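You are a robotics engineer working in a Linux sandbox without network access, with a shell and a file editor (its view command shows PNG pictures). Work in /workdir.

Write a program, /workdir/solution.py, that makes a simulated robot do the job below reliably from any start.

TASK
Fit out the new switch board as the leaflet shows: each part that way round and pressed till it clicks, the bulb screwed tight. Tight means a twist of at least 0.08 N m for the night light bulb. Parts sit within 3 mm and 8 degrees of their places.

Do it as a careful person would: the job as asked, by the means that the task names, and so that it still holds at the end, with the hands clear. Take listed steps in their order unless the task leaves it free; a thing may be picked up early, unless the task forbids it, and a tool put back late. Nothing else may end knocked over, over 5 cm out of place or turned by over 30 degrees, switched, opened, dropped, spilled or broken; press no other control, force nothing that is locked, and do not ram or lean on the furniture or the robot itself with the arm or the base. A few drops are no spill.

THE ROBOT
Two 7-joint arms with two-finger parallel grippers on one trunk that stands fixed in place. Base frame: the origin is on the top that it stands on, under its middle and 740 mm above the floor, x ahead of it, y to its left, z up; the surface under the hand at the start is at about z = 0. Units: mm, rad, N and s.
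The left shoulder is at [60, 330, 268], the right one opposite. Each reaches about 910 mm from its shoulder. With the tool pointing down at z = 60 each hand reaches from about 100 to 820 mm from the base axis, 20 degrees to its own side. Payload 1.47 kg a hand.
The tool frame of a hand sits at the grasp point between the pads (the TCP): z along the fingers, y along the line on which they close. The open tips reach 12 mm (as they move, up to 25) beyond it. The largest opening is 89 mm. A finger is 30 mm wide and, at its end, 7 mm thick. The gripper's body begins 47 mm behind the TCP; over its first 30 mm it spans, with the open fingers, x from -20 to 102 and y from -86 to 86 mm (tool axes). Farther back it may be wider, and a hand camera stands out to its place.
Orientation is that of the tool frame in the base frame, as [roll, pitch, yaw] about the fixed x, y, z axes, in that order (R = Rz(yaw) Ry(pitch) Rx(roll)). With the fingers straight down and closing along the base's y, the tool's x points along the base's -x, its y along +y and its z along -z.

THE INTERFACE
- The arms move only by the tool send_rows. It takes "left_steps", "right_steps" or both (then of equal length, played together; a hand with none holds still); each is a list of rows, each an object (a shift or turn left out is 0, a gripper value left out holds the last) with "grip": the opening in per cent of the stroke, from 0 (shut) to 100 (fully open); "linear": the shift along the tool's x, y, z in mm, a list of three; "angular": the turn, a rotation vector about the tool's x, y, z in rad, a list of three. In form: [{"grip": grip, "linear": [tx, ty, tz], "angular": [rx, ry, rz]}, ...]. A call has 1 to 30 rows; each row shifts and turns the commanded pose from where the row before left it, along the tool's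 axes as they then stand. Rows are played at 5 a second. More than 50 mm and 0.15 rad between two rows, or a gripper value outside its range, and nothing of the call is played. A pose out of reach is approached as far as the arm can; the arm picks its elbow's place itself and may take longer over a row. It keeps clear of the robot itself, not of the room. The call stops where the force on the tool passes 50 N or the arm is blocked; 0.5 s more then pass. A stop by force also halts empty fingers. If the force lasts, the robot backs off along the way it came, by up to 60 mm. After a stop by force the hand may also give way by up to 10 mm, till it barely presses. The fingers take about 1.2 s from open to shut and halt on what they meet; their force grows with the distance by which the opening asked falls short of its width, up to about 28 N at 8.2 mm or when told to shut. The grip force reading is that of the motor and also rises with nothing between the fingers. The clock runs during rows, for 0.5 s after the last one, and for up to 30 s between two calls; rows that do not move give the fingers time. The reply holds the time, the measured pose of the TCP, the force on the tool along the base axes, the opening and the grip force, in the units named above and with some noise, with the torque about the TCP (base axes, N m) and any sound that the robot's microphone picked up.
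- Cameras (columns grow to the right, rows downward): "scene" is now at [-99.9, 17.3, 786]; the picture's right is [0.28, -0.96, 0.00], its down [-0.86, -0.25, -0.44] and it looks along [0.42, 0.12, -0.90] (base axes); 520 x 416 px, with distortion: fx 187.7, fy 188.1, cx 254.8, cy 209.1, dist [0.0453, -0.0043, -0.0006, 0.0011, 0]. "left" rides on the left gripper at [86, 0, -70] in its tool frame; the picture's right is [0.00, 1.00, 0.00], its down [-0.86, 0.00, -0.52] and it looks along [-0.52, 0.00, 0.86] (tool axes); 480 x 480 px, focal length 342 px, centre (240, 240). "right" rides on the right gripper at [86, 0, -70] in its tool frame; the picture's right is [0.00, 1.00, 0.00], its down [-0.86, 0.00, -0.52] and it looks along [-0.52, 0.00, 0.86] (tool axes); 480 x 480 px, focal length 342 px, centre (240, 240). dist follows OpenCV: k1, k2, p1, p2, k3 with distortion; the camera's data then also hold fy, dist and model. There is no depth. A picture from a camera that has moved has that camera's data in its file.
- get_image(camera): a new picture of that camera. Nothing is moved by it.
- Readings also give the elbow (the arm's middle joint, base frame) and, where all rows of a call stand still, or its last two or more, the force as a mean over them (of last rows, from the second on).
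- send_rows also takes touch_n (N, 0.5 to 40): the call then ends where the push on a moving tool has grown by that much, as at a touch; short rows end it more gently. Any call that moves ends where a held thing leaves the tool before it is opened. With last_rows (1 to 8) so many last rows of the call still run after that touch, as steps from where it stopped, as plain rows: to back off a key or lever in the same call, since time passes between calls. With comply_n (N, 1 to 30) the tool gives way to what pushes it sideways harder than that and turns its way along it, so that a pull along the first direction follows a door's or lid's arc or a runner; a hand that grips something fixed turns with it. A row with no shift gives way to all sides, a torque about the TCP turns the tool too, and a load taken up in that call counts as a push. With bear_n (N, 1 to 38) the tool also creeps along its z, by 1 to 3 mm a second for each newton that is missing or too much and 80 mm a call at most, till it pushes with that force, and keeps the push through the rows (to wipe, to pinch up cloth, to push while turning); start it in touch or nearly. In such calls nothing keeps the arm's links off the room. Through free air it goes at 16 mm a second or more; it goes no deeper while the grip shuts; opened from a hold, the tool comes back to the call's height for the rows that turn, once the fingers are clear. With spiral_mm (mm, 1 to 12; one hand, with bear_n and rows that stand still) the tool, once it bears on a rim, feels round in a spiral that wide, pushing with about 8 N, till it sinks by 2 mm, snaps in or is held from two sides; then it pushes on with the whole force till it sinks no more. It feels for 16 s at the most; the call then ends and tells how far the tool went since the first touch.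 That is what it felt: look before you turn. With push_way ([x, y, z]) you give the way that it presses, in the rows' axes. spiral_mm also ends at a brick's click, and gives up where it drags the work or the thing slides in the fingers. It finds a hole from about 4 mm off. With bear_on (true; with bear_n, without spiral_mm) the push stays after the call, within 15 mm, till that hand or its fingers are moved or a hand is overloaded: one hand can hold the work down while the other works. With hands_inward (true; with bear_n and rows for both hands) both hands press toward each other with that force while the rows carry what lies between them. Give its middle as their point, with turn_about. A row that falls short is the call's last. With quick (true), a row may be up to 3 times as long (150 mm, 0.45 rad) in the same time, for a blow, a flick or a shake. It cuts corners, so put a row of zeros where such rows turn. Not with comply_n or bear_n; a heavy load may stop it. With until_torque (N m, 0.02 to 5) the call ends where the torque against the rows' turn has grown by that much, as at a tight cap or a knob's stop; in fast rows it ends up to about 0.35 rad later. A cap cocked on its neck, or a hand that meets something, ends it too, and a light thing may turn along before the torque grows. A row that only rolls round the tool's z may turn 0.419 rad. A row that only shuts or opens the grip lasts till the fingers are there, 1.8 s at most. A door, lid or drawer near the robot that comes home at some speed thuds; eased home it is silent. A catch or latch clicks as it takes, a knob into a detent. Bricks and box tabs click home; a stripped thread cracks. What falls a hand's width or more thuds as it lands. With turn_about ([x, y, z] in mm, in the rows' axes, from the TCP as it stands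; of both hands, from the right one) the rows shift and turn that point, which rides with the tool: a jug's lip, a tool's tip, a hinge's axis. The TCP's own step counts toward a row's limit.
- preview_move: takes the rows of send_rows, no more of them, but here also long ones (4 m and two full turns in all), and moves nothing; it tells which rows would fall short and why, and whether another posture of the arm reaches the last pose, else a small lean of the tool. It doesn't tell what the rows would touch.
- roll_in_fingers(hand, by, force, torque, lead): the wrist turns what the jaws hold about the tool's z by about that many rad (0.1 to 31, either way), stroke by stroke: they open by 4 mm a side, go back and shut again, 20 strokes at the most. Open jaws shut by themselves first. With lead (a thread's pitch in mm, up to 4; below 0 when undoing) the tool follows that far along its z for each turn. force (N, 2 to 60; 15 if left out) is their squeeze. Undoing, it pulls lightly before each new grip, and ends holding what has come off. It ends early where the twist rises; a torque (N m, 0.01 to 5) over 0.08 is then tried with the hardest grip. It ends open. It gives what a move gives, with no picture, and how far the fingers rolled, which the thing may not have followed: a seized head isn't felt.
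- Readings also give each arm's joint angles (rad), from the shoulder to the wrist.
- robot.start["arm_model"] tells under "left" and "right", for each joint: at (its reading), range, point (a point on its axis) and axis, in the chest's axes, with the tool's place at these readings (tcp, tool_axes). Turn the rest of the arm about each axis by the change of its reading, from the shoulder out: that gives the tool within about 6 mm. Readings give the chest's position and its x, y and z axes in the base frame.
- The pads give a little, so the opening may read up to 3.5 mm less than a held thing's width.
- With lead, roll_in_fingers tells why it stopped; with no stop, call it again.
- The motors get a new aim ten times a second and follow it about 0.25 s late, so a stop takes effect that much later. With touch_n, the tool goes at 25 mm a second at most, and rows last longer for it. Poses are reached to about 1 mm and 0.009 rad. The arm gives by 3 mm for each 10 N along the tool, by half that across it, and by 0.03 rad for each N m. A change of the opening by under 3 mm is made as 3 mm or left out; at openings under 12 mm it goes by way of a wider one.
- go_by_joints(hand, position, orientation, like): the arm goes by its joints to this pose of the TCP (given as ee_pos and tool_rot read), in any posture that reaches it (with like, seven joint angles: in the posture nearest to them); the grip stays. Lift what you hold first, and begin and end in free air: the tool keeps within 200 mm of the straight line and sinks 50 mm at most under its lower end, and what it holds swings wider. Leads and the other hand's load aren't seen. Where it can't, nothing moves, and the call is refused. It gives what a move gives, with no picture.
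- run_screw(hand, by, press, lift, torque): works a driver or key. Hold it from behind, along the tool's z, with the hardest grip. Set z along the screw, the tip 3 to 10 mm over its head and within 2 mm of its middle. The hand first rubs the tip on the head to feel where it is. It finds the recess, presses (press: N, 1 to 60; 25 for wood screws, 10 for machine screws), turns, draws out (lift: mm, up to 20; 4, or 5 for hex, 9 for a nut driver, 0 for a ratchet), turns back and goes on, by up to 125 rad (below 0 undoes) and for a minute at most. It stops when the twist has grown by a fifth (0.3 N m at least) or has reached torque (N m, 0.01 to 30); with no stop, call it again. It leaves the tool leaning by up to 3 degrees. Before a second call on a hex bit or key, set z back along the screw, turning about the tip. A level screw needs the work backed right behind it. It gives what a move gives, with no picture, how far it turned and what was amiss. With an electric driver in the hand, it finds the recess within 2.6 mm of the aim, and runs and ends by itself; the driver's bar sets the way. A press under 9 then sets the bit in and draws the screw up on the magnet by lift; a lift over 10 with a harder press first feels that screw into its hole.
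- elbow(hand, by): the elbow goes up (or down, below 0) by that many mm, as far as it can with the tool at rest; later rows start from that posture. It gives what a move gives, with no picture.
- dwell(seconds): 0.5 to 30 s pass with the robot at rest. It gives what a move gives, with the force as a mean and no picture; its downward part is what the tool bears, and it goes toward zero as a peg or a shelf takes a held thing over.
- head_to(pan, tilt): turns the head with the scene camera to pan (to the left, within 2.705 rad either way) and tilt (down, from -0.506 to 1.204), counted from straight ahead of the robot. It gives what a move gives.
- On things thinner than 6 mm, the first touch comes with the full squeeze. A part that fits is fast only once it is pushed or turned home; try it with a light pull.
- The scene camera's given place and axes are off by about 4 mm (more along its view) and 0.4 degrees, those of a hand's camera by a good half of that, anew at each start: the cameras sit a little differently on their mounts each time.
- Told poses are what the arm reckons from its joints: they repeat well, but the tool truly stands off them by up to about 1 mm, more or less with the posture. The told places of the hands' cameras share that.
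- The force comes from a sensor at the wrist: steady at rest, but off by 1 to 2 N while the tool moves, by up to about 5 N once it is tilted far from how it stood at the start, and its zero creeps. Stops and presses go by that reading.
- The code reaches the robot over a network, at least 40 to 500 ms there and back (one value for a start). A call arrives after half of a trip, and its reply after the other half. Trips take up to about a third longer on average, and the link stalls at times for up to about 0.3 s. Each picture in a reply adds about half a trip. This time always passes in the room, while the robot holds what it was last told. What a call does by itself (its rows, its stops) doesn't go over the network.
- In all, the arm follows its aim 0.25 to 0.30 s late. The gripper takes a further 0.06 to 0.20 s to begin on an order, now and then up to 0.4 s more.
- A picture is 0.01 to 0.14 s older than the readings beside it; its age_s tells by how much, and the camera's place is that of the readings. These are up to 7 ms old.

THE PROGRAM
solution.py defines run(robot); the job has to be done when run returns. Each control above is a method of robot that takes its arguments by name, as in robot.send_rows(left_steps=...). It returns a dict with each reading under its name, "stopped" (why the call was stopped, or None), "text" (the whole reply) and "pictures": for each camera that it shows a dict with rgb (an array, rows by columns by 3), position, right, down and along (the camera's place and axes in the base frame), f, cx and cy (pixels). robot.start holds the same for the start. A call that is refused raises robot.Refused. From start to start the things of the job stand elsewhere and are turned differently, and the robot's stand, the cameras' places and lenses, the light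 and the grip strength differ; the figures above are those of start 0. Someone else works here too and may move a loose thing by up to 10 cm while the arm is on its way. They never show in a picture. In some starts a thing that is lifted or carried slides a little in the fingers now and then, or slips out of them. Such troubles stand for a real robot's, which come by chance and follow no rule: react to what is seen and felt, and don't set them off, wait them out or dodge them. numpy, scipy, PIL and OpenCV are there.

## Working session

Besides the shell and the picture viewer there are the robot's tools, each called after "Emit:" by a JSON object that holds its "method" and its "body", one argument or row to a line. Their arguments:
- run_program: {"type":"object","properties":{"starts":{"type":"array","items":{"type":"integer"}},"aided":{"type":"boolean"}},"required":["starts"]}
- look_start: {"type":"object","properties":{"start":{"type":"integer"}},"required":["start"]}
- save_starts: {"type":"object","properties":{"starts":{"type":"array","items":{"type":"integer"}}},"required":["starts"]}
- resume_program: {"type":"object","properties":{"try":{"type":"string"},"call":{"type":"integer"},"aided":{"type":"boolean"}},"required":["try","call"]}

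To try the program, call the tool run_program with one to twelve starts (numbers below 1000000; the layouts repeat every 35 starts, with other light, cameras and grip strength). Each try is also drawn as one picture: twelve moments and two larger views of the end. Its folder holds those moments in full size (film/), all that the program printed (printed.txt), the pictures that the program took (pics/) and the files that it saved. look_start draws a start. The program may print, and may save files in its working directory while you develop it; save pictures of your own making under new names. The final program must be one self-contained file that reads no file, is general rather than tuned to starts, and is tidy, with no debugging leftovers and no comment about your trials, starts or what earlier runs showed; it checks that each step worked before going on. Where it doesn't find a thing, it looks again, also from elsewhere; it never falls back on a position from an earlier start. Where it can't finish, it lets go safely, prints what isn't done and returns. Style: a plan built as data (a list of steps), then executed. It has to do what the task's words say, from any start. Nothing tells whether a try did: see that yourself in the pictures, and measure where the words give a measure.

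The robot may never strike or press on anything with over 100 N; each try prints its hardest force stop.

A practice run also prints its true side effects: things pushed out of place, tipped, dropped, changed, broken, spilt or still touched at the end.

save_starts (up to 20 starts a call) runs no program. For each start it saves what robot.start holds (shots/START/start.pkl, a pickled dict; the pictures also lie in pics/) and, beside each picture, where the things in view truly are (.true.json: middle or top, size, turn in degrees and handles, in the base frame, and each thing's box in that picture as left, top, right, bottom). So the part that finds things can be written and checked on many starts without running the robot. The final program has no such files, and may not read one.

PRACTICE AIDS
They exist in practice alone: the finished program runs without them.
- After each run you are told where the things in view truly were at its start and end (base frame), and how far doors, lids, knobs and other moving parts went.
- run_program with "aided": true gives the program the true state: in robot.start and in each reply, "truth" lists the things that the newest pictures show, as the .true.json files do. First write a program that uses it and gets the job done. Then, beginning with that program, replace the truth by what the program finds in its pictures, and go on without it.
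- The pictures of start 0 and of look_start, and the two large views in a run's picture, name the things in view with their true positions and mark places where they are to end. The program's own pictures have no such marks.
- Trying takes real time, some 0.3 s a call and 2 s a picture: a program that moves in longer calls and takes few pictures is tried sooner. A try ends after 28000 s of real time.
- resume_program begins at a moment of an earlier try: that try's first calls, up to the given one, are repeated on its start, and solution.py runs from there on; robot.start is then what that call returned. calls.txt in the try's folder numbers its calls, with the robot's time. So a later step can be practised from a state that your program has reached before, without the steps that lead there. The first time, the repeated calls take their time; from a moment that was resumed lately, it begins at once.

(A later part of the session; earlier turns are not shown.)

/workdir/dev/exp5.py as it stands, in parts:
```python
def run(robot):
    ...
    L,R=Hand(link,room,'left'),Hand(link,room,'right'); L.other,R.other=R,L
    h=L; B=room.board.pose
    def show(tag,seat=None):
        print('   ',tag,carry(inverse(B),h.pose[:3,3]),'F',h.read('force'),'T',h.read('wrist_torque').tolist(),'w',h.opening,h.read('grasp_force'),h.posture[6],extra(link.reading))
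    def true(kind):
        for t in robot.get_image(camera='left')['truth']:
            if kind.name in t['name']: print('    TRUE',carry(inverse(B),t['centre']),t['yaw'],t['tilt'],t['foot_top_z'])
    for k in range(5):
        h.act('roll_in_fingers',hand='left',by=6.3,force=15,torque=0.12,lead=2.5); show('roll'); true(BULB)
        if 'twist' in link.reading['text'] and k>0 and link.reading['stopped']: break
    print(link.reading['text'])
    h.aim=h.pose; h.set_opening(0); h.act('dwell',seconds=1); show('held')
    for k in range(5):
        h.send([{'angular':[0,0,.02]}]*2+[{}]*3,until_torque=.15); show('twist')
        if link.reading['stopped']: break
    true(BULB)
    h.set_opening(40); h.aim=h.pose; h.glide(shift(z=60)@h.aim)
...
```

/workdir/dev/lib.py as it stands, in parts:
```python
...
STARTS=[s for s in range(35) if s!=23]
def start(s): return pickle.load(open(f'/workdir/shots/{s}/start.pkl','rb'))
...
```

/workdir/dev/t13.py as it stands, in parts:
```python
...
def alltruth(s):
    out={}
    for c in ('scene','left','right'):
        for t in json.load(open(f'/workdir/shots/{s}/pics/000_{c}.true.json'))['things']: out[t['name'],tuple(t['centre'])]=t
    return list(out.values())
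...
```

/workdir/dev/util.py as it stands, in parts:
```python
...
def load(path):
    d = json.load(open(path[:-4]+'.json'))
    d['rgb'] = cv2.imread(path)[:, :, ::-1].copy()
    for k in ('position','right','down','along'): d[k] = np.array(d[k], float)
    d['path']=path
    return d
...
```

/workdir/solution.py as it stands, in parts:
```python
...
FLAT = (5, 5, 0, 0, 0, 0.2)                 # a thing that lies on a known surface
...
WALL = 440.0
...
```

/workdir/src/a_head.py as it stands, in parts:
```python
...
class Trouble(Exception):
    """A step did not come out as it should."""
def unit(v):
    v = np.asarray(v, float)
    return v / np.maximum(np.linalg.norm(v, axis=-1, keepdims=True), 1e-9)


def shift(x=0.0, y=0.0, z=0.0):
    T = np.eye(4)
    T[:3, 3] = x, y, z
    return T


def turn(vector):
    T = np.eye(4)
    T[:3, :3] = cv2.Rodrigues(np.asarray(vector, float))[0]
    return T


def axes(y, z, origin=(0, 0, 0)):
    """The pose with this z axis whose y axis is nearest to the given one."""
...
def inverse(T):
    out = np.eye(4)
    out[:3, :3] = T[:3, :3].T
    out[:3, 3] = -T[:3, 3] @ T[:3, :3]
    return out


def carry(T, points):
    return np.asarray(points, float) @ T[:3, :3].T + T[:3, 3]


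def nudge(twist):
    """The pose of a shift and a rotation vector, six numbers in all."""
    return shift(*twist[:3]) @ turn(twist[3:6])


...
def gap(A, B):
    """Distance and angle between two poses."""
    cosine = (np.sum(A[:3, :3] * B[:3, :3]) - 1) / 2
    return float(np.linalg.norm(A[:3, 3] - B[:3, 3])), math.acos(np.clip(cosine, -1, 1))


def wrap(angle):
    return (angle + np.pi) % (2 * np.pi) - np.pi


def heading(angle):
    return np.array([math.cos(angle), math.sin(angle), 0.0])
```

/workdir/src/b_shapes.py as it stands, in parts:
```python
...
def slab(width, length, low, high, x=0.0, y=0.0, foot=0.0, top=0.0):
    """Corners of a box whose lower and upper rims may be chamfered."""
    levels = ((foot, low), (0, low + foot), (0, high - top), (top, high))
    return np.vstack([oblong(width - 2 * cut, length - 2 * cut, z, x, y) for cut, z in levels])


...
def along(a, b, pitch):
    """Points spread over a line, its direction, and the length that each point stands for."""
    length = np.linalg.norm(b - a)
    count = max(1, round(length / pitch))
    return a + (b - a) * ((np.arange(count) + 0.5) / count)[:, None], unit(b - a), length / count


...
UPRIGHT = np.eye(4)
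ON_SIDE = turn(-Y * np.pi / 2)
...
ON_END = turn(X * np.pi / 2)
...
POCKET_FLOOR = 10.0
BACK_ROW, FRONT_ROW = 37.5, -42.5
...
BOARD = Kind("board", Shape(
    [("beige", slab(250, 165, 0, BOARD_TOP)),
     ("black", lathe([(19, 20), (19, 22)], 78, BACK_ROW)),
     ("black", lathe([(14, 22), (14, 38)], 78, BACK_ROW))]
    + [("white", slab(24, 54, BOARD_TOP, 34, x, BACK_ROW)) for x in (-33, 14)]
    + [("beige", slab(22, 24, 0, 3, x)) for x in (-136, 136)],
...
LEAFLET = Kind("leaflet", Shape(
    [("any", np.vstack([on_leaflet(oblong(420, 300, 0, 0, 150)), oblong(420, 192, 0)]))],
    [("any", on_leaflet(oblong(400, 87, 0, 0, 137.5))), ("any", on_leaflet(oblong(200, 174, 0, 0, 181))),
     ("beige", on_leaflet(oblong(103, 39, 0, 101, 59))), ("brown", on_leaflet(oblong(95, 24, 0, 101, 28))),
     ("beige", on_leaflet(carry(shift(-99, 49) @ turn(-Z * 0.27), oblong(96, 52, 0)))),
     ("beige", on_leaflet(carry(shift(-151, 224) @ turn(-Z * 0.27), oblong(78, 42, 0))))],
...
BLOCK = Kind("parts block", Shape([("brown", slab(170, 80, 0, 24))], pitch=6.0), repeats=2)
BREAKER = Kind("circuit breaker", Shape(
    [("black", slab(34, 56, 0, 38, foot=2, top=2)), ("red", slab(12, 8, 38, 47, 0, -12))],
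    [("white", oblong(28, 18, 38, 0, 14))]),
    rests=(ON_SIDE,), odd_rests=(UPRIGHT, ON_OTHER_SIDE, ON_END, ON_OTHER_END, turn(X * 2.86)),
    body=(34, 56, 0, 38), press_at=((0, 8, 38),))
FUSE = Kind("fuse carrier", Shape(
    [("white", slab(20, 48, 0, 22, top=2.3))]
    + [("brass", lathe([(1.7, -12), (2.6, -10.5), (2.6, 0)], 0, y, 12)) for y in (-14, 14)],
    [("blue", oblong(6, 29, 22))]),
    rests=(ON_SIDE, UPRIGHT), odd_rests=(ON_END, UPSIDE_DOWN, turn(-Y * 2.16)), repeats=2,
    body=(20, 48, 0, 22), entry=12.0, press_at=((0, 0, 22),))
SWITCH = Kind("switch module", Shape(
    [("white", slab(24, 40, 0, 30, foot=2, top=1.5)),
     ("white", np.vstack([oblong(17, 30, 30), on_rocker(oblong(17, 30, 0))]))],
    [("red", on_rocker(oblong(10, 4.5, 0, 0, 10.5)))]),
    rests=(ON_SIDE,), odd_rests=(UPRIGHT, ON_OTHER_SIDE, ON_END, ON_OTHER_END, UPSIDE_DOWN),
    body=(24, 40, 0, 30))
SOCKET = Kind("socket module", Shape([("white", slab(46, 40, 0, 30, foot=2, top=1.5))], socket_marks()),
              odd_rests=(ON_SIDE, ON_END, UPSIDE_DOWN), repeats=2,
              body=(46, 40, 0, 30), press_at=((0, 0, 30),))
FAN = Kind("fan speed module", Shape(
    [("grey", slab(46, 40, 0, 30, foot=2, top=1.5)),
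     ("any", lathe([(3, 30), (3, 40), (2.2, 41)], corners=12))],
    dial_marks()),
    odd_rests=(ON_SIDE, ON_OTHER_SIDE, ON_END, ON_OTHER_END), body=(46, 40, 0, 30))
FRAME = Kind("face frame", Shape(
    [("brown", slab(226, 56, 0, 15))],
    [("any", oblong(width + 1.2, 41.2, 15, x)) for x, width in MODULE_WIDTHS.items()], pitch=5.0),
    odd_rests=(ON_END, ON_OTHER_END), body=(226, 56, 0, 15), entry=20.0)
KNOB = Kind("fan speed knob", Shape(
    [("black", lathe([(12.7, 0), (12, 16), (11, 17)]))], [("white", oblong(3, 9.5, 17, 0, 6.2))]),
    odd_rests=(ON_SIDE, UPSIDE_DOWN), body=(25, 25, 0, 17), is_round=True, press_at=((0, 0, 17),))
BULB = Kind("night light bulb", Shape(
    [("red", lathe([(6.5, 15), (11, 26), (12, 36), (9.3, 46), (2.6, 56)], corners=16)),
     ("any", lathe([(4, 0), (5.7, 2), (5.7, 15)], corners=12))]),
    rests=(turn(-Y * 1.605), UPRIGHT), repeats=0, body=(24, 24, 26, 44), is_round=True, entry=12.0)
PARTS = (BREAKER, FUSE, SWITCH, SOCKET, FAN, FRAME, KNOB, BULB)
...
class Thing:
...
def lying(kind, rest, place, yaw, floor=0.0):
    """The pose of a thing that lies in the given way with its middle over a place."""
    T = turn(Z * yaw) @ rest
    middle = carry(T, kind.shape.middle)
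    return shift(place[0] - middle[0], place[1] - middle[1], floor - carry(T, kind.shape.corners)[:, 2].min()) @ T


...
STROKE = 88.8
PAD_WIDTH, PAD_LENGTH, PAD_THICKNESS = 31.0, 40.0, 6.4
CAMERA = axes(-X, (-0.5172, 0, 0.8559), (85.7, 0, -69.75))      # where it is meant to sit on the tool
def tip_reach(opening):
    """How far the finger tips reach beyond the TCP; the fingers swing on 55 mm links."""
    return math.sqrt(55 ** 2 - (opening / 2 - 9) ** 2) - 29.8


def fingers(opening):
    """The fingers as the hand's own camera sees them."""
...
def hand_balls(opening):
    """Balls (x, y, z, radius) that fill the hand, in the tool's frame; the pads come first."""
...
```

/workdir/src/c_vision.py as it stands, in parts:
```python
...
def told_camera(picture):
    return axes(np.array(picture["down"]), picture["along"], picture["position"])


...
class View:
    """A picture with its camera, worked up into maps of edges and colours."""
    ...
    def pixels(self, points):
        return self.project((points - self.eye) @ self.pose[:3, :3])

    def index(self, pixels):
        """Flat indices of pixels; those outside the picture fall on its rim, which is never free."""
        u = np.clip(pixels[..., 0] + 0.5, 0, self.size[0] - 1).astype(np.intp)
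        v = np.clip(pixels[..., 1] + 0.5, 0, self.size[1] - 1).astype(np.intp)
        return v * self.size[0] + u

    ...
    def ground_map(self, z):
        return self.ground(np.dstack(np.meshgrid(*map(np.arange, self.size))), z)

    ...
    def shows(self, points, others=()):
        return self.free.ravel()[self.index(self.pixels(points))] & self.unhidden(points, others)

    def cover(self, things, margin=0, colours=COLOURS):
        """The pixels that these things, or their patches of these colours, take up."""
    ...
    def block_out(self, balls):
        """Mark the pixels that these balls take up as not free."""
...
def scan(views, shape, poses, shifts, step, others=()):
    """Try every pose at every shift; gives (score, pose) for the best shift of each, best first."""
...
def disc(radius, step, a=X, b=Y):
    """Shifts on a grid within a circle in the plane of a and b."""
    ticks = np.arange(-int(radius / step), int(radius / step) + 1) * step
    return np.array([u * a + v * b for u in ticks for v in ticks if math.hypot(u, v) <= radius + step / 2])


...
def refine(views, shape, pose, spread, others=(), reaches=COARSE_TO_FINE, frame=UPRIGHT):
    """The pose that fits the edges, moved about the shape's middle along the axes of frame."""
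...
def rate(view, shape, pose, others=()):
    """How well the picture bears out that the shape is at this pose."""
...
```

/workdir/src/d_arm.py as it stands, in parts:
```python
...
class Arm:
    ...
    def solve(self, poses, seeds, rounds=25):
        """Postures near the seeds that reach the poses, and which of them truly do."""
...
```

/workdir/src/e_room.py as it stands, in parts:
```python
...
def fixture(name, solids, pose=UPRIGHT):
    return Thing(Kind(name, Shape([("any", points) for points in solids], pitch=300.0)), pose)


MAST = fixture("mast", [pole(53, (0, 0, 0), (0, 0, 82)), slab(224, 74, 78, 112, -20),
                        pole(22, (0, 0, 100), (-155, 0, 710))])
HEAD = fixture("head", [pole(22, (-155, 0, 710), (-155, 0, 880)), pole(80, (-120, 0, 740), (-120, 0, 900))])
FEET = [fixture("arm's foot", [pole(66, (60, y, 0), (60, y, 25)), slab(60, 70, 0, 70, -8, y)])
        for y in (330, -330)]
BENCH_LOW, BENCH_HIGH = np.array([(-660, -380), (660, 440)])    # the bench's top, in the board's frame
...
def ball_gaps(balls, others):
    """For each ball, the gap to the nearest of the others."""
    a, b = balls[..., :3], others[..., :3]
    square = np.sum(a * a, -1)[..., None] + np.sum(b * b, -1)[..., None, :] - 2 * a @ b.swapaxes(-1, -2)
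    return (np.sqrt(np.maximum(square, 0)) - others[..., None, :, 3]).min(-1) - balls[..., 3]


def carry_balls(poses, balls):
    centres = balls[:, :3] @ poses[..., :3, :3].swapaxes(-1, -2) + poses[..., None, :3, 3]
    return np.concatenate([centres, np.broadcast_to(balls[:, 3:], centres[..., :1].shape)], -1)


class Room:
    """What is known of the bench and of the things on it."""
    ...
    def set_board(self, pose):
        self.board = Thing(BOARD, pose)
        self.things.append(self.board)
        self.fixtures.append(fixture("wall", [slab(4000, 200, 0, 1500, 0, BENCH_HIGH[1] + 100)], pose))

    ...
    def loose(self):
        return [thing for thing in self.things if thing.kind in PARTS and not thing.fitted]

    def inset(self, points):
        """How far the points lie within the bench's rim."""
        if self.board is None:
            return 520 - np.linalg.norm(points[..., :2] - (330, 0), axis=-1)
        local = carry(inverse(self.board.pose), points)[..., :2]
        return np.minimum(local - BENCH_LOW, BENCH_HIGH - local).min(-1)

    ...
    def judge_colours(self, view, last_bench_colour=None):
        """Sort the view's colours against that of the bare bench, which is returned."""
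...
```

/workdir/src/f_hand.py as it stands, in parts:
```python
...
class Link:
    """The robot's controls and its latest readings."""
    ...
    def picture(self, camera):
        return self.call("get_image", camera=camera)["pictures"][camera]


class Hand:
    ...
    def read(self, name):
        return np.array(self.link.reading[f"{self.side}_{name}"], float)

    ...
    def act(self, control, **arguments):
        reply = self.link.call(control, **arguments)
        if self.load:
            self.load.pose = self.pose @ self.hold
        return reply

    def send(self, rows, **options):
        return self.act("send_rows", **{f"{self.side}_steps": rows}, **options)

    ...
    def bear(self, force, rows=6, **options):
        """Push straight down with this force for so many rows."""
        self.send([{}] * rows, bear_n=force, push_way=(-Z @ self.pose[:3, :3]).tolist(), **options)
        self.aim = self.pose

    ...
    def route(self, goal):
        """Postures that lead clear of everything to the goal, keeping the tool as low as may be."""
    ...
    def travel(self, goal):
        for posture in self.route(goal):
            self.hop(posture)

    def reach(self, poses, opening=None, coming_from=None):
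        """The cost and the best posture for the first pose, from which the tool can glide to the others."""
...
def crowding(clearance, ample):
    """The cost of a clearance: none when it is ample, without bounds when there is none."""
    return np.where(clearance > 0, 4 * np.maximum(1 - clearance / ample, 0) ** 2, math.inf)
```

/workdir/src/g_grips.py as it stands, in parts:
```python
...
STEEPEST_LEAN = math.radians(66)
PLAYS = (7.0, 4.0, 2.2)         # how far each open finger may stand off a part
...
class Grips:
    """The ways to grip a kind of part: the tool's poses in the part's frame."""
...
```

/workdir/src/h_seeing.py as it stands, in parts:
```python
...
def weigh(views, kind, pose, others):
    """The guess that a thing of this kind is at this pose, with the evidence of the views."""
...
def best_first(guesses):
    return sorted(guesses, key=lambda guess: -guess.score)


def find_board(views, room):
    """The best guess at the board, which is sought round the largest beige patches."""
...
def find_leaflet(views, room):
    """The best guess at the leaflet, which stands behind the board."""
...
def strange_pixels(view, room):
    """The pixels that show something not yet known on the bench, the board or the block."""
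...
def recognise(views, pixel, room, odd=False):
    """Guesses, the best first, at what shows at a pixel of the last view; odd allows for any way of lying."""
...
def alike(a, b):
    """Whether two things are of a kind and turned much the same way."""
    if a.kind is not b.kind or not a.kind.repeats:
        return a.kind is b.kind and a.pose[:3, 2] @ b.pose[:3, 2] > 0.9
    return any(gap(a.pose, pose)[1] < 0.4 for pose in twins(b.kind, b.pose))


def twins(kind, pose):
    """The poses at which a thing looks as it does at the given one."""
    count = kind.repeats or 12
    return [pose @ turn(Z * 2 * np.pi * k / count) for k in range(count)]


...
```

```bash
cd /workdir && cat > dev/ed.py <<'E'
class Ed:
    def __init__(self,name):
        import glob; self.path=glob.glob(f'/workdir/src/{name}*.py')[0]; self.s=open(self.path).read()
    def __enter__(self): return self
    def __call__(self,a,b,n=1):
        assert self.s.count(a)==n,(self.s.count(a),a); self.s=self.s.replace(a,b)
    def between(self,a,b,new):
        i=self.s.index(a); j=self.s.index(b,i+1) if b else len(self.s); self.s=self.s[:i]+new+self.s[j:]
    def __exit__(self,e,*_):
        if not e: open(self.path,'w').write(self.s)
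E
cd dev && python3 - <<'E'
from ed import Ed
with Ed('a_') as e:
    e('''def rotation_vector(T):''','''def about(point, vector):
    """A turn about a point."""
    return shift(*point) @ turn(vector) @ shift(*-np.asarray(point))


def levelled(T, point):
    """The pose without its tilt; the given point of its own frame stays where it is."""
    return shift(*carry(T, point)) @ turn(Z * math.atan2(T[1, 0], T[0, 0])) @ shift(*-np.asarray(point))


def rotation_vector(T):''')
    e.between('def wrap(angle)','def heading','')
with Ed('b_') as e:
    e('    fitted: bool = False\n','    seat: np.ndarray = None         # its pose on the board, once it has been set in\n')
    e('    press_at: tuple = ()            # the points on it that are pressed\n',
      '    push: float = 30.0              # how hard it may be pushed while it is gripped\n    press: tuple = ()               # for a press with the finger tips: where, their line, their opening\n')
    e('press_at=((0, 8, 38),)','press=((0, 3, 38), Y, 0)')
    e('press_at=((0, 0, 22),)','press=((0, 0, 22), X, 0)')
    e('body=(24, 40, 0, 30))','body=(24, 40, 0, 30), press=((0, -7, 32.4), Y, 0))')
    e('press_at=((0, 0, 30),)','press=((0, 0, 30), Y, 0)')
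    e('ON_OTHER_END), body=(46, 40, 0, 30))','ON_OTHER_END), body=(46, 40, 0, 30), press=((0, 0, 30), Y, 16))')
    e('entry=20.0)','entry=18.0, press=((-21, 0, 15), X, 0))')
    e('is_round=True, press_at=((0, 0, 17),))','is_round=True, push=16.0,\n    press=((0, 0, 17), Y, 0))')
    e('is_round=True, entry=12.0)','is_round=True, entry=3.0, push=4.0)')
with Ed('d_') as e:
    e("undone @ shift(*point) @ turn(-axis * angle) @ shift(*-point)","undone @ about(point, -axis * angle)")
with Ed('e_') as e:
    e('[(-660, -380), (660, 440)]','[(-650, -360), (650, 440)]')
    e.between('    def set_board','    def others','''    def set_board(self, pose):
        """Put the board at a pose, with the parts that are set in it and the wall behind it."""
        if self.board is None:
            self.board = Thing(BOARD, pose)
            self.things.append(self.board)
        self.board.pose = pose
        self.fixtures = [MAST, HEAD, *FEET, Thing(WALL.kind, pose)]
        for thing in self.things:
            if thing.seat is not None:
                thing.pose = pose @ thing.seat

    def forget(self, thing):
        self.things = self.others(thing)

''')
    e('FAR = 60.0 ','WALL = fixture("wall", [slab(4000, 200, 0, 1500, 0, BENCH_HIGH[1] + 100)])\nFAR = 60.0 ')
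    e.between('    def loose','    def inset','''    def loose(self, kinds=PARTS):
        return [thing for thing in self.things if thing.kind in kinds and thing.seat is None]

    def spots(self):
        """Places spread over the bench."""
        grid = np.mgrid[BENCH_LOW[0]:BENCH_HIGH[0]:40, BENCH_LOW[1]:BENCH_HIGH[1]:40, 15:16]
        return carry(self.board.pose, grid.reshape(3, -1).T)

    def space(self, points, but=()):
        """How far the points are from the nearest thing."""
        return np.min([thing.kind.shape.distance(carry(inverse(thing.pose), points))
                       for thing in self.fixtures + self.others(*but)], 0)

''')
with Ed('f_') as e:
    e('''        self.reading = robot.start

''','''        self.reading = robot.start
        self.clicks = 0

''')
    e('''            self.reading = reply
''','''            self.reading = reply
        self.clicks += any(sound in str(reply.get("heard")) for sound in ("snap", "click"))
''')
    e('        self.other = None\n','        self.other = None\n        self.parking = self.posture     # where it waits while the other hand works\n')
    e.between('    def balls(self)','        own = hand_balls','''    def balls(self, posture=None):
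        posture = self.posture if posture is None else posture
        return np.vstack([self.arm.balls(posture), carry_balls(self.arm.tool(posture), hand_balls(self.opening))])

    def clearance(self, postures, opening, other_posture):
        """For each posture, the least gap between the arm, with its load, and anything else."""
''')
    e('hand_balls(self.opening if opening is None else opening)','hand_balls(opening)')
    e('self.other.balls()[None]','self.other.balls(other_posture)[None]')
    e('''    def set_opening(self, opening):
        return self.send([{"grip": float(np.clip(100 * opening / STROKE, 0, 100))}])
''','''    def rise(self, height, **options):
        return self.glide(shift(z=height) @ self.aim, **options)

    def set_opening(self, opening):
        if abs(opening - self.opening) > 1:
            self.send([{"grip": float(np.clip(100 * opening / STROKE, 0, 100))}])
''')
    e('''        return (np.linalg.norm(places - line, axis=1).max() < 170 and places[:, 2].min() > line[:, 2].min() - 40
                and places[:, 2].max() < ceiling and self.clearance(postures).min() > margin)''','''        if self.load and self.room.inset(places).min() < min(40, self.room.inset(self.pose[:3, 3]) - 20):
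            return False
        return (np.linalg.norm(places - line, axis=1).max() < 170
                and line[:, 2].min() - 40 < places[:, 2].min() and places[:, 2].max() < ceiling
                and self.clearance(postures, self.opening, self.other.posture).min() > margin)''')
    e('ends = self.clearance(line[[0, -1]]).min()','ends = max(self.clearance(line[[0, -1]], self.opening, self.other.posture).min(), 2)')
    e('''        for posture in self.route(goal):
            self.hop(posture)
''','''        if abs(goal - self.posture).max() > 0.02:
            for posture in self.route(goal):
                self.hop(posture)

    def choose_parking(self):
        """Find the folded posture that is farthest from where the other arm will work."""
        postures = np.array([(bearing, lean, 0, bend, 0, np.pi - lean - bend, 0)
                             for bearing in np.arange(-2.4, 2.5, 0.3) for lean, bend in ((-0.7, 2.2), (-0.35, 1.9))])
        work = np.linspace(self.other.arm.shoulder, self.room.board.middle, 6)[:, :2]
        balls = np.array([self.balls(posture)[np.count_nonzero(self.arm.link < 3):, :2] for posture in postures])
        distance = np.linalg.norm(balls[:, :, None] - work, axis=-1).min((1, 2))
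        cost = crowding(self.clearance(postures, STROKE, self.other.posture), 40) - distance / 50
        self.parking = postures[(cost + 0.3 * abs(postures[:, 0] - self.posture[0])).argmin()]
''')
    e('def reach(self, poses, opening=None, coming_from=None)','def reach(self, poses, opening=STROKE, coming_from=None)')
    e('self.clearance(first, opening) - 8','self.clearance(first, opening, self.other.parking) - 8')
    e('''    def look(self):''','''    def awkwardness(self, places):
        """How badly the places suit this arm for being far from it or close to it."""
        distance = np.linalg.norm((np.asarray(places) - self.arm.shoulder)[..., :2], axis=-1)
        return (np.maximum(distance - 550, 0) / 130) ** 2 + (np.maximum(260 - distance, 0) / 80) ** 2

    def look(self):''')
with Ed('g_') as e:
    e.between('@functools.lru_cache',None,'''@functools.lru_cache(None)
def grips_of(kind):
    width, length, low, high = kind.body
    size, found = np.array([width, length, high - low]), []
    ways = [(heading(bearing), Z) for bearing in np.radians(np.arange(0, 360, 30 if kind.is_round else 90))]
    for across, up in ways + [(Z, X), (-Z, X)] * (not kind.is_round):
        beside, centre = np.cross(up, across), Z * (low + high) / 2
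        span, breadth, height = (width, 6.0, size[2]) if kind.is_round else abs(np.array([across, beside, up])) @ size
        if across[2]:
            span, centre = 2 * kind.shape.half[2], kind.shape.middle
        if span > STROKE - 10:
            continue
        face = centre + along(-beside * breadth / 2, beside * breadth / 2, 2)[0][:, None]
        face = (face + along(-up * height / 2, up * height / 2, 1.5)[0]).reshape(-1, 3)
        long = breadth > STROKE
        leans = (-15, 0, 15) if long else np.arange(-180, 180, 15 if kind.is_round or across[2] else 7.5)
        asides = (0, -20, 20, -45, 45, -75, 75) if long else (0, -4, 4, -8, 8)
        for lean, aside, depth in itertools.product(np.radians(leans), asides, (-9, -7, -5, -2, 1, 4, 8)):
            tips = axes(across, -up * math.cos(lean) - beside * math.sin(lean), centre) @ shift(aside, 0, depth)
            local = carry(inverse(tips), face)
            covered = (abs(local[:, 0]) < PAD_WIDTH / 2 - 1) & (local[:, 2] < -1)
            share = covered.mean() * max(1, breadth * height / 700)
            if share > (0.6 if kind.is_round else 0.14):
                off_centre = abs((face[covered].mean(0) - centre) @ beside)
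                cost = 3 * (1 - min(share, 0.8)) + 0.05 * off_centre + 0.02 * abs(aside) + 3 * abs(across[2])
                found.append((tips @ shift(z=-tip_reach(span)), span, cost))
    poses, widths, costs = map(np.array, zip(*found))
    return Grips(poses, widths.round(), costs - costs.min())


def grip_costs(room, thing, pose, among=True):
    """For each grip of a thing at a pose: what it costs for want of room, and how far the fingers may open."""
    grips = grips_of(thing.kind)
    tools = pose @ grips.poses
    lean = np.arccos(np.clip(-tools[:, 2, 2], -1, 1))
    costs, openings = np.full(len(tools), math.inf), grips.widths.copy()
    for width, play in itertools.product(np.unique(grips.widths), PLAYS):
        which = np.flatnonzero(among & (lean < STEEPEST_LEAN) & (grips.widths == width) & (costs > 3 / play))
        wide = hand_balls(width + 2 * play)
        tips = wide[wide[:, 2] > wide[:, 2].max() - 1]
        balls = np.vstack([wide, tips + (0, 0, tip_reach(width) - tip_reach(width + 2 * play), 0)])
        doubt = 1.2 + 0.035 * np.minimum(np.linalg.norm(balls[:, [0, 2]] - (0, 20), axis=1), 150)
        gaps = room.gaps(carry_balls(tools[which], balls), [thing])
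        cost = crowding((gaps / doubt).min(1) - 1, 2.5) + 3 / play
        better = cost < costs[which]
        costs[which[better]], openings[which[better]] = cost[better], width + 2 * play
    return costs + lean + 0.5 * lean ** 2, openings


@dataclass
class End:
    """One end of a move: the thing's pose, the fingers' opening, and the posture that hovers over it."""
    pose: np.ndarray
    opening: float
    hover: np.ndarray


@dataclass
class Move:
    cost: float
    hand: Hand
    grip: np.ndarray
    width: float
    source: End
    target: End


def plan_move(room, hands, thing, goals):
    """The best way to carry a thing to one of the goals in one grip, if there is any; the first hand is preferred."""
    grips, options, best = grips_of(thing.kind), [], None
    at_source, openings = grip_costs(room, thing, thing.pose)
    at_source += grips.costs
    among = at_source < min(np.sort(at_source)[min(4000 // len(goals), len(at_source) - 1)], 100)
    for goal in goals:
        at_goal, goal_openings = grip_costs(room, thing, goal, among)
        costs = at_source + at_goal
        while np.isfinite(costs.min()):
            k = costs.argmin()
            options.append((costs[k], k, goal, goal_openings[k]))
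            costs[np.sum(grips.poses[:, :3, :3] * grips.poses[k, :3, :3], (1, 2)) > 2.94] = math.inf
    for cost, k, goal, goal_opening in sorted(options, key=lambda option: option[0])[:40]:
        here, there = thing.pose @ grips.poses[k], goal @ grips.poses[k]
        for hand, reluctance in zip(hands, (0.0, 1.5)):
            if best and cost + reluctance + 1.0 > best.cost:
                continue
            first_cost, first = hand.reach([shift(z=HOVER) @ here, here])
            if np.isfinite(first_cost):
                second_cost, second = hand.reach([shift(z=HOVER) @ there, there], goal_opening, first)
                total = cost + reluctance + first_cost + second_cost
                if total < (best.cost if best else math.inf):
                    best = Move(total, hand, grips.poses[k], grips.widths[k],
                                End(thing.pose, openings[k], first), End(goal, goal_opening, second))
    return best


''')
    e('PLAYS = ','HOVER = 62.0                    # how high the hand stops over its aim\nPLAYS = ')
with Ed('h_') as e:
    e('board, blocks = [room.board], [thing for thing in room.things if thing.kind is BLOCK]','board, blocks = [room.board], room.loose([BLOCK])')
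    e('room.inset(view.ground_map(15)) > 0','room.inset(view.ground_map(0)) > 0')
    e('view.screens, 4)\n','view.screens, 4) | view.cover(room.loose([LEAFLET]), 9)\n')
    e('''    return best_first(guesses)


def distinct''','''    return best_first(guess for guess in guesses if room.space(guess.thing.middle[None])[0] > 3)


def distinct''')
    e.between('def notice(',None,'''def refit(view, thing, room, reach, spread=FLAT):
    """The thing as this view shows it, sought within so many mm of where it was."""
    shape, others = thing.kind.shape, room.others(thing)
    step = max(reach / 6, 1.0)
    pose = scan([view], shape, [thing.pose], disc(reach, step), step, others)[0][1]
    pose = refine([view], shape, pose, spread, others)
    return pose, rate(view, shape, pose, others)


def notice(view, room):
    """Bring what is known of the things up to date with a view."""
    pose, rating = refit(view, room.board, room, 2, (2, 2, 0, 0, 0, 0.005))
    if rating.shown > 0.25 and rating.edges > 0.5:
        room.set_board(pose)
    for thing in room.loose((*PARTS, BLOCK)):
        if view.shows(carry(thing.pose, thing.kind.shape.corners)).any():
            rating = refit(view, thing, room, 2)[1]
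            if view.zoom(thing.middle) * rating.shown > thing.zoom or (rating.shown > 0.3 and rating.match < 0.2):
                room.forget(thing)
    zoom = view.focal[0] / np.linalg.norm(view.ground_map(15) - view.eye, axis=-1)
    untried, strange = zoom > 0.5, strange_pixels(view, room)
    for _ in range(20):
        depth = cv2.distanceTransform(strange.astype(np.uint8), cv2.DIST_L2, 3) * untried / zoom
        row, column = np.unravel_index(depth.argmax(), depth.shape)
        if depth[row, column] < 7:
            break
        untried &= np.hypot(*(np.indices(depth.shape).T - (row, column)).T) > 18 * zoom[row, column]
        for odd in (False, True):
            thing = next((guess.thing for guess in recognise([view], np.array([column, row]), room, odd)), None)
            if thing is None or thing.zoom < 0.25 * view.zoom(thing.middle):
                break
            if thing.match > 0.5:
                room.things.append(thing)
                strange = strange_pixels(view, room)
                break


''')
E
cat > ../src/i_scout.py <<'E'
# ---------------------------------------------------------------------------- looking round

CLOSE_LOOK, BOARD_LOOK, WIDE_LOOK = 185.0, 330.0, 440.0     # distances of the camera
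SLANTS = {0.43: 0.0, 0.15: 0.5, 0.75: 1.0}                  # angles of the line of sight, and what they cost


def viewpoint(target, distance, azimuth, slant):
    """The pose of the tool from which its camera has the target a little above the picture's middle."""
    sight = heading(azimuth) * math.sin(slant) - Z * math.cos(slant)
    return axes(heading(azimuth), sight, target - distance * sight) @ turn(-0.11 * X) @ inverse(CAMERA)


class Scout:
    """Moves the cameras about and keeps the picture of the room up to date."""

    def __init__(self, robot):
        self.link, self.room = Link(robot), Room()
        left, right = (Hand(self.link, self.room, side) for side in ("left", "right"))
        left.other, right.other = right, left
        self.hand = left            # the hand at work
        self.close_views = []       # the latest close looks at a part
        self.lost_at = None         # where a part was last known to be
        self.bad_places = []        # where an attempt has failed

    @property
    def hands(self):
        return self.hand, self.hand.other

    def use(self, hand):
        """Make room for a hand by parking the other."""
        hand.other.travel(hand.other.parking)
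        self.hand = hand
        return hand

    def best_viewpoint(self, hand, target, distance, shunned):
        """The cost of a look at the target and the posture for it, away from the shunned places of the eye."""
        options, best = [], (math.inf, None)
        for azimuth, (slant, cost) in itertools.product(np.radians(np.arange(0, 360, 45)), SLANTS.items()):
            tool = viewpoint(target, distance, azimuth, slant)
            eye = carry(tool, CAMERA[:3, 3])
            sight = np.linspace(target, eye, 12)[2:-2]
            cost += sum(8 * max(1 - math.dist(unit(eye - target), unit(other - target)) / 0.7, 0) for other in shunned)
            cost += 8 * (self.room.space(sight, self.room.loose()).min() < 8)
            options.append((cost, tool, np.column_stack([sight, np.full(len(sight), 25)])))
        for cost, tool, sight in sorted(options, key=lambda option: option[0]):
            if cost + 0.5 < best[0]:
                effort, posture = hand.reach([tool])
                if np.isfinite(effort):
                    arms = np.vstack([hand.arm.balls(posture)[hand.arm.link < 5], hand.other.balls(hand.other.parking)])
                    cost += effort + 8 * (ball_gaps(sight, arms).min() < 0)
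                    best = min(best, (cost, posture), key=lambda option: option[0])
        return best

    def look_at(self, target, distance, shunned=(), hands=None):
        """Take a picture of a place with the hand that is best suited."""
        best = (math.inf, None, None)
        for farther, hand in itertools.product((1.0, 1.4), hands or self.hands):
            cost = 5 * (farther - 1) + 3 * (hand is not self.hand) + hand.awkwardness(self.room.board.middle)
            if cost + 0.5 < best[0]:
                effort, posture = self.best_viewpoint(hand, target, distance * farther, shunned)
                best = min(best, (cost + effort, hand, posture), key=lambda option: option[0])
        if best[1] is None:
            raise Trouble("no camera can be brought over the place")
        hand = self.use(best[1])
        hand.travel(best[2])
        hand.set_opening(STROKE)
        return hand.look()

    def scene_view(self, picture):
        view = View(picture, told_camera(picture))
        view.block_out(np.vstack([hand.balls() for hand in self.hands]))
        self.room.judge_colours(view)
        return view

    def get_bearings(self):
        """Find the board and the leaflet, keeping the hands above anything that may stand on the bench."""
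        room = self.room
        views = [self.scene_view(self.link.picture("scene"))] + [hand.look() for hand in self.hands]
        for hand in self.hands:
            height = max(room.unknown + 70 - hand.pose[2, 3], 30)
            hand.glide(shift(z=height) @ about(hand.pose[:3, 3], -Z * np.sign(hand.arm.shoulder[1]) * 0.6) @ hand.aim)
        views += [hand.look() for hand in self.hands]
        board = find_board(views, room)
        if board is None or board.match < 0.25:
            raise Trouble("the board is not in sight")
        room.set_board(board.pose)
        for hand in self.hands:
            hand.choose_parking()
        self.use(min(self.hands, key=lambda hand: hand.awkwardness(board.middle)
                     + math.dist(hand.arm.shoulder, board.middle) / 500))
        view = self.look_at(carry(board.pose, (0, 40, 20)), WIDE_LOOK + 30)
        board = find_board([view], room)
        if board is None or board.match < 0.5:
            raise Trouble("the board is not where it seemed to be")
        room.set_board(board.pose)
        views = [view, *views[3:], self.scene_view(self.link.picture("scene"))]
        leaflet = find_leaflet(views, room)
        if leaflet.match < 0.15:
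            raise Trouble("the leaflet is not in sight")
        leaflet.pose = refine(views[:-1], LEAFLET.shape, leaflet.pose, FLAT, room.things)
        room.things.append(leaflet)
        room.unknown = 80.0
        notice(view, room)

    def sweep(self, around, enough):
        """Look over the bench, from a place outward, until enough has been found."""
        room = self.room
        spots = room.spots()
        spots = spots[room.space(spots, room.others(*room.loose([LEAFLET]))) > 10]
        wanted = np.exp(-np.sum((spots - around) ** 2, 1) / 380 ** 2)
        nearness = np.exp(-np.sum((spots[:, None] - spots) ** 2, -1) / 130 ** 2)
        eyes = []
        for _ in range(10):
            if enough():
                return
            k = (nearness @ wanted * wanted ** 0.2).argmax()
            wanted *= 1 - 0.8 * nearness[k]
            try:
                view = self.look_at(spots[k], WIDE_LOOK, [eye for eye in eyes if math.dist(eye, spots[k]) < 520])
            except Trouble:
                continue
            notice(view, room)
            eyes.append(view.eye)
            seen = [view.shows(spots + offset, room.loose([LEAFLET])) for offset in (25 * X, -25 * X, 25 * Y, -25 * Y)]
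            wanted[np.all(seen, 0) & (np.linalg.norm(spots - view.eye, axis=1) < 620)] *= 0.03

    def survey(self, kinds):
        """Find where the parts lie."""
        def all_found():
            found = [thing.kind for thing in self.room.things if thing.zoom > 0.4]
            return all(found.count(kind) >= kinds.count(kind) for kind in kinds) and BLOCK in found

        self.sweep(self.room.board.middle, all_found)
        self.room.unknown = 0.0

    def inspect(self, thing, hands=None):
        """Look closely at what seems to be this thing, from more sides while it is in doubt; gives what it is."""
        room, views = self.room, []
        self.close_views = views
        for _ in range(4):
            place, radius = thing.middle, thing.kind.shape.radius
            view = self.look_at(place, max(CLOSE_LOOK, 2.3 * radius), [view.eye for view in views], hands)
            hands = [self.hand]
            if refit(view, thing, room, 6)[1].match < 0.25:
                views.clear()
            views.append(view)
            room.forget(thing)
            notice(view, room)
            thing = min(room.loose(), key=lambda other: math.dist(other.middle, place), default=None)
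            if thing is None or math.dist(thing.middle, place) > max(radius, 25):
                self.lost_at = place
                return None
            room.forget(thing)
            guesses = recognise(views, view.pixels(thing.middle), room, odd=len(views) > 1)
            thing = guesses[0].thing if guesses else thing
            room.things.append(thing)
            rival = next((guess.score for guess in guesses if not alike(guess.thing, thing)), 0)
            flat = carry(thing.pose, thing.kind.shape.corners)[:, 2].min() < 2 and not self.troubled(place)
            if guesses and thing.match > 0.66 and guesses[0].score > 1.08 * rival and (flat or len(views) > 1):
                break
        return thing

    def troubled(self, place):
        """How many attempts have failed near a place."""
        return sum(math.dist(place[:2], other[:2]) < 60 for other in self.bad_places)

    def find(self, kind):
        """A loose part of this kind, seen from close by."""
        room = self.room
        for _ in range(6):
            if not room.loose([kind]):
                self.sweep(room.board.middle if self.lost_at is None else self.lost_at, lambda: room.loose([kind]))
                self.lost_at = None
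            if room.loose([kind]):
                thing = max(room.loose([kind]), key=lambda thing: thing.match - self.troubled(thing.middle))
            else:
                thing = min(room.loose(), key=lambda thing: thing.zoom * thing.match, default=None)
            thing = thing and self.inspect(thing)
            if thing and thing.kind is kind:
                return thing
        raise Trouble(f"the {kind.name} is nowhere to be seen")


E
cat > ../src/j_fitter.py <<'E'
# ---------------------------------------------------------------------------- fitting the parts

TOUCH = 6.0                     # a push that ends a move through free air
HARDEST_PRESS = 38.0
BULB_TORQUE, BULB_LEAD = 0.125, 3.0
SNUG = (1, 0.5, 1, 0.005, 0.01, 0.005)      # how far a part may be off in the fingers, along the tool's axes
SLID = (3, 0.5, 3, 0.005, 0.1, 0.005)       # the same once it has slid


class Fitter(Scout):
    """Carries the parts to their seats and makes them fast."""

    def __init__(self, robot):
        super().__init__(robot)
        self.move = None        # the move under way

    # ------------------------------------------------------------ picking up and putting down

    def confirm(self, thing):
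        """From the hand that hovers over a thing, see that it still lies there, and just where."""
        view = self.hand.look()
        pose, rating = refit(view, thing, self.room, 6, (3, 3, 1, 0, 0, 0.1))
        if rating.shown < 0.3:
            return
        if rating.edges < 0.45 or math.dist(Thing(thing.kind, pose).middle, thing.middle) > 5:
            self.lost_at = thing.middle
            self.room.forget(thing)
            raise Trouble(f"the {thing.kind.name} is not where it was")
        thing.pose = refine([*self.close_views, view], thing.kind.shape, thing.pose, (3, 3, 1, 0, 0, 0.1),
                            self.room.others(thing))

    def pick(self, thing, move):
        hand, self.move = self.use(move.hand), move
        hand.travel(move.source.hover)
        hand.set_opening(STROKE)
        self.confirm(thing)
        hand.set_opening(move.source.opening)
        grip = thing.pose @ move.grip
        if not (hand.glide(shift(z=HOVER - 10) @ grip) and hand.glide(grip, touch_n=TOUCH)):
            raise Trouble(f"the fingers met something on their way to the {thing.kind.name}")
        hand.set_opening(0)
        if not move.width - (10 if abs(move.grip[2, 1]) > 0.9 else 3.5) < hand.opening < move.width + 2.5:
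            hand.set_opening(move.source.opening)
            raise Trouble(f"the fingers did not close squarely on the {thing.kind.name}")
        meant, seen = inverse(move.grip), inverse(hand.pose) @ thing.pose
        middle = carry(meant, thing.kind.shape.middle)
        offset = (carry(seen, thing.kind.shape.middle) - middle) * (1, 0, 1)
        hand.load = thing
        hand.hold = shift(*offset) @ about(middle, rotation_vector(seen @ move.grip) * Y) @ meant
        if not (hand.rise(15, touch_n=15) and hand.rise(HOVER - 15)):
            raise Trouble(f"the {thing.kind.name} does not come up")
        self.check_load()

    def check_load(self):
        hand = self.hand
        if hand.opening < min(self.move.width - 10, 0.6 * self.move.width):
            thing, hand.load = hand.load, None
            self.lost_at = thing.middle * (1, 1, 0)
            self.room.forget(thing)
            raise Trouble(f"the {thing.kind.name} has slipped out of the fingers")

    def let_go(self, end):
        hand = self.hand
        hand.set_opening(end.opening)
        hand.load = None
        hand.rise(HOVER)

    def put_down(self, end):
        """Set the load down at one end of the move."""
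        hand = self.hand
        hand.travel(end.hover)
        self.check_load()
        hand.glide(end.pose @ self.move.grip, touch_n=4)
        self.bad_places.append(hand.load.middle)
        self.let_go(end)

    def set_aside(self, thing):
        """Lay a thing on a free spot, the right way up if it will stand so; tells whether that could be done."""
        room, kind = self.room, thing.kind
        spots = room.spots()
        space = np.minimum(room.space(spots), room.inset(spots) - 30) - kind.shape.radius
        cost = crowding(space - 15, 80) + np.linalg.norm(spots - thing.middle, axis=1) / 600
        cost += np.min([hand.awkwardness(spots) + hand.awkwardness(room.board.middle) for hand in self.hands], 0)
        for _ in range(3):
            spot = spots[cost.argmin()]
            cost[np.linalg.norm(spots - spot, axis=1) < 150] = math.inf
            for rest in ([] if kind in (FUSE, BULB) else [UPRIGHT]) + [kind.rests[0], ON_SIDE, ON_END]:
                goals = [lying(kind, rest, spot, yaw) for yaw in np.radians(np.arange(0, 360, 60))]
                move = plan_move(room, self.hands, thing, goals)
                if move:
                    self.pick(thing, move)
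                    self.put_down(move.target)
                    return True
        return False

    def fetch(self, kind, seat):
        """Pick up a part with a grip that will do for its seat, first moving it or its neighbours if need be."""
        room = self.room
        for _ in range(5):
            seated = Thing(kind, room.board.pose @ seat)
            thing = self.find(kind)
            in_the_way = [other for other in room.loose() if other is not thing and separation(other, seated) < 8]
            move = None if in_the_way else plan_move(room, self.hands, thing, twins(kind, seated.pose))
            if move:
                self.pick(thing, move)
                return thing
            if in_the_way or not self.set_aside(thing):
                others = in_the_way or [other for other in room.loose() if other is not thing]
                nearest = min(others, key=lambda other: separation(other, thing), default=None)
                nearest = nearest and self.inspect(nearest)
                if nearest and not self.set_aside(nearest):
                    break
        raise Trouble(f"there is no room to grip the {kind.name}")

    # ------------------------------------------------------------ setting in

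    def see_hold(self, view):
        """Measure how the load sits in the fingers."""
        hand, thing = self.hand, self.hand.load
        shape, tool = thing.kind.shape, hand.pose
        snug = weigh([view], thing.kind, refine([view], shape, thing.pose, SNUG, frame=tool), ())
        poses = [about(thing.middle, tool[:3, 1] * angle) @ thing.pose for angle in np.radians(np.arange(-40, 41, 5))]
        found = scan([view], shape, poses, disc(16, 2, tool[:3, 0], tool[:3, 2]), 2)[:4]
        slid = best_first(weigh([view], thing.kind, refine([view], shape, pose, SLID, frame=tool), ())
                          for _, pose in found)[0]
        best = slid if slid.score > snug.score + 0.2 * abs(slid.score) else snug
        hand.hold = inverse(tool) @ best.thing.pose
        thing.pose = best.thing.pose

    def see_seat(self, view, seat):
        """Measure where the board is, most exactly at this seat."""
        pose, rating = refit(view, self.room.board, self.room, 3, (2, 2, 1.5, 0.003, 0.003, 0.006))
        if rating.edges > 0.4:
            self.room.set_board(levelled(pose, seat[:3, 3] + 15 * Z))

    def height_over(self, seat):
        return (inverse(self.room.board.pose @ seat) @ self.hand.load.pose)[2, 3]

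    def line_up(self, seat, height, within):
        """Bring the load to a height over its seat."""
        hand = self.hand
        goal = shift(z=height) @ self.room.board.pose @ seat
        for lift in (0, 0.6, 0, 0.6):
            if not hand.glide(shift(z=lift) @ goal @ inverse(hand.hold), touch_n=TOUCH):
                self.check_load()
                raise Trouble(f"the {hand.load.kind.name} met something over its seat")
            if math.dist(hand.load.pose[:2, 3], goal[:2, 3]) < within:
                break

    def set_in(self, kind, seat):
        """Fetch a part, push it into its seat as far as the grip allows, and let go."""
        thing = self.fetch(kind, seat)
        hand, room, move = self.hand, self.room, self.move
        seat = min(twins(kind, seat), key=lambda twin: gap(room.board.pose @ twin, move.target.pose)[1])
        hand.travel(move.target.hover)
        for height in (kind.entry + 8, kind.entry + 2.5):
            self.check_load()
            view = hand.look()
            self.see_hold(view)
            self.see_seat(view, seat)
            self.line_up(seat, height, 0.25 * (height - kind.entry))
        clicks = self.link.clicks
        for _ in range(2):
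            hand.bear(min(8, kind.push), comply_n=3)
        if kind.press and self.height_over(seat) > kind.entry - 1:
            hand.bear(12, spiral_mm=4)
        if self.height_over(seat) > kind.entry - 1:
            raise Trouble(f"the {kind.name} does not go into its seat")
        for force in (16, 24, 30):
            if force <= kind.push and self.link.clicks == clicks:
                hand.bear(force, comply_n=3)
        self.check_load()
        self.let_go(move.target)
        thing.seat, thing.pose = seat, room.board.pose @ seat
        return thing

    def reach_down(self, point, lines, opening):
        """Hover, fingers down and closing along one of the lines, over a point; gives the tool's pose there."""
        options = []
        for hand, line, lean in itertools.product(self.hands, lines, (0.0,)):
            tool = axes(line, -Z, point)
            cost, posture = hand.reach([shift(z=HOVER) @ tool, tool], opening)
            if np.isfinite(cost):
                cost += crowding(self.room.gaps(carry_balls(tool, hand_balls(opening)[-20:])).min() - 5, 30)
                options.append((cost + 3 * (hand is not self.hand) + 0.2 * abs(posture[6]), hand, tool, posture))
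        if not options:
            raise Trouble("no hand can reach the part from above")
        _, hand, tool, posture = min(options, key=lambda option: option[0])
        self.use(hand).travel(posture)
        return tool

    def hover_over(self, thing, point, lines, opening):
        """Hover over a point of a part that stands in its seat; gives the tool's pose at the point."""
        lines = [thing.pose[:3, :3] @ line for line in lines]
        tool = self.reach_down(carry(thing.pose, point), lines, STROKE)
        self.hand.set_opening(STROKE)
        self.see_seat(self.hand.look(), thing.seat)
        self.hand.set_opening(opening)
        tool[:3, 3] = carry(thing.pose, point)
        return tool

    def press(self, thing):
        """Press on a part with the finger tips till it clicks; gives how far it still stands out of its seat."""
        point, line, opening = thing.kind.press
        tool = self.hover_over(thing, point + Z * tip_reach(opening), (line, -line), opening)
        hand, clicks = self.hand, self.link.clicks
        hand.glide(shift(z=thing.kind.entry + 8) @ tool)
        hand.glide(tool, touch_n=TOUCH)
        for force in (15, 24, 32, HARDEST_PRESS, HARDEST_PRESS):
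            if self.link.clicks == clicks:
                hand.bear(force, comply_n=3)
        height = hand.pose[2, 3] - tool[2, 3]
        hand.rise(HOVER)
        return height

    def fit(self, kind, place):
        """Set a part in its seat and press it till it clicks."""
        clicks = self.link.clicks
        thing = self.set_in(kind, shift(*place))
        if self.link.clicks == clicks and abs(self.press(thing)) > (2.0 if self.link.clicks == clicks else 3.5):
            thing.seat = None
            raise Trouble(f"the {kind.name} did not click home")

    def screw_in(self, kind, place, depth):
        """Stand the bulb in its holder and turn it, down by the depth of its thread, till it is tight."""
        thing = self.set_in(kind, shift(*place) @ shift(z=depth))
        lines = [heading(angle) for angle in np.radians(np.arange(0, 360, 45))]
        tool = self.hover_over(thing, 50 * Z, lines, 38)
        hand = self.hand
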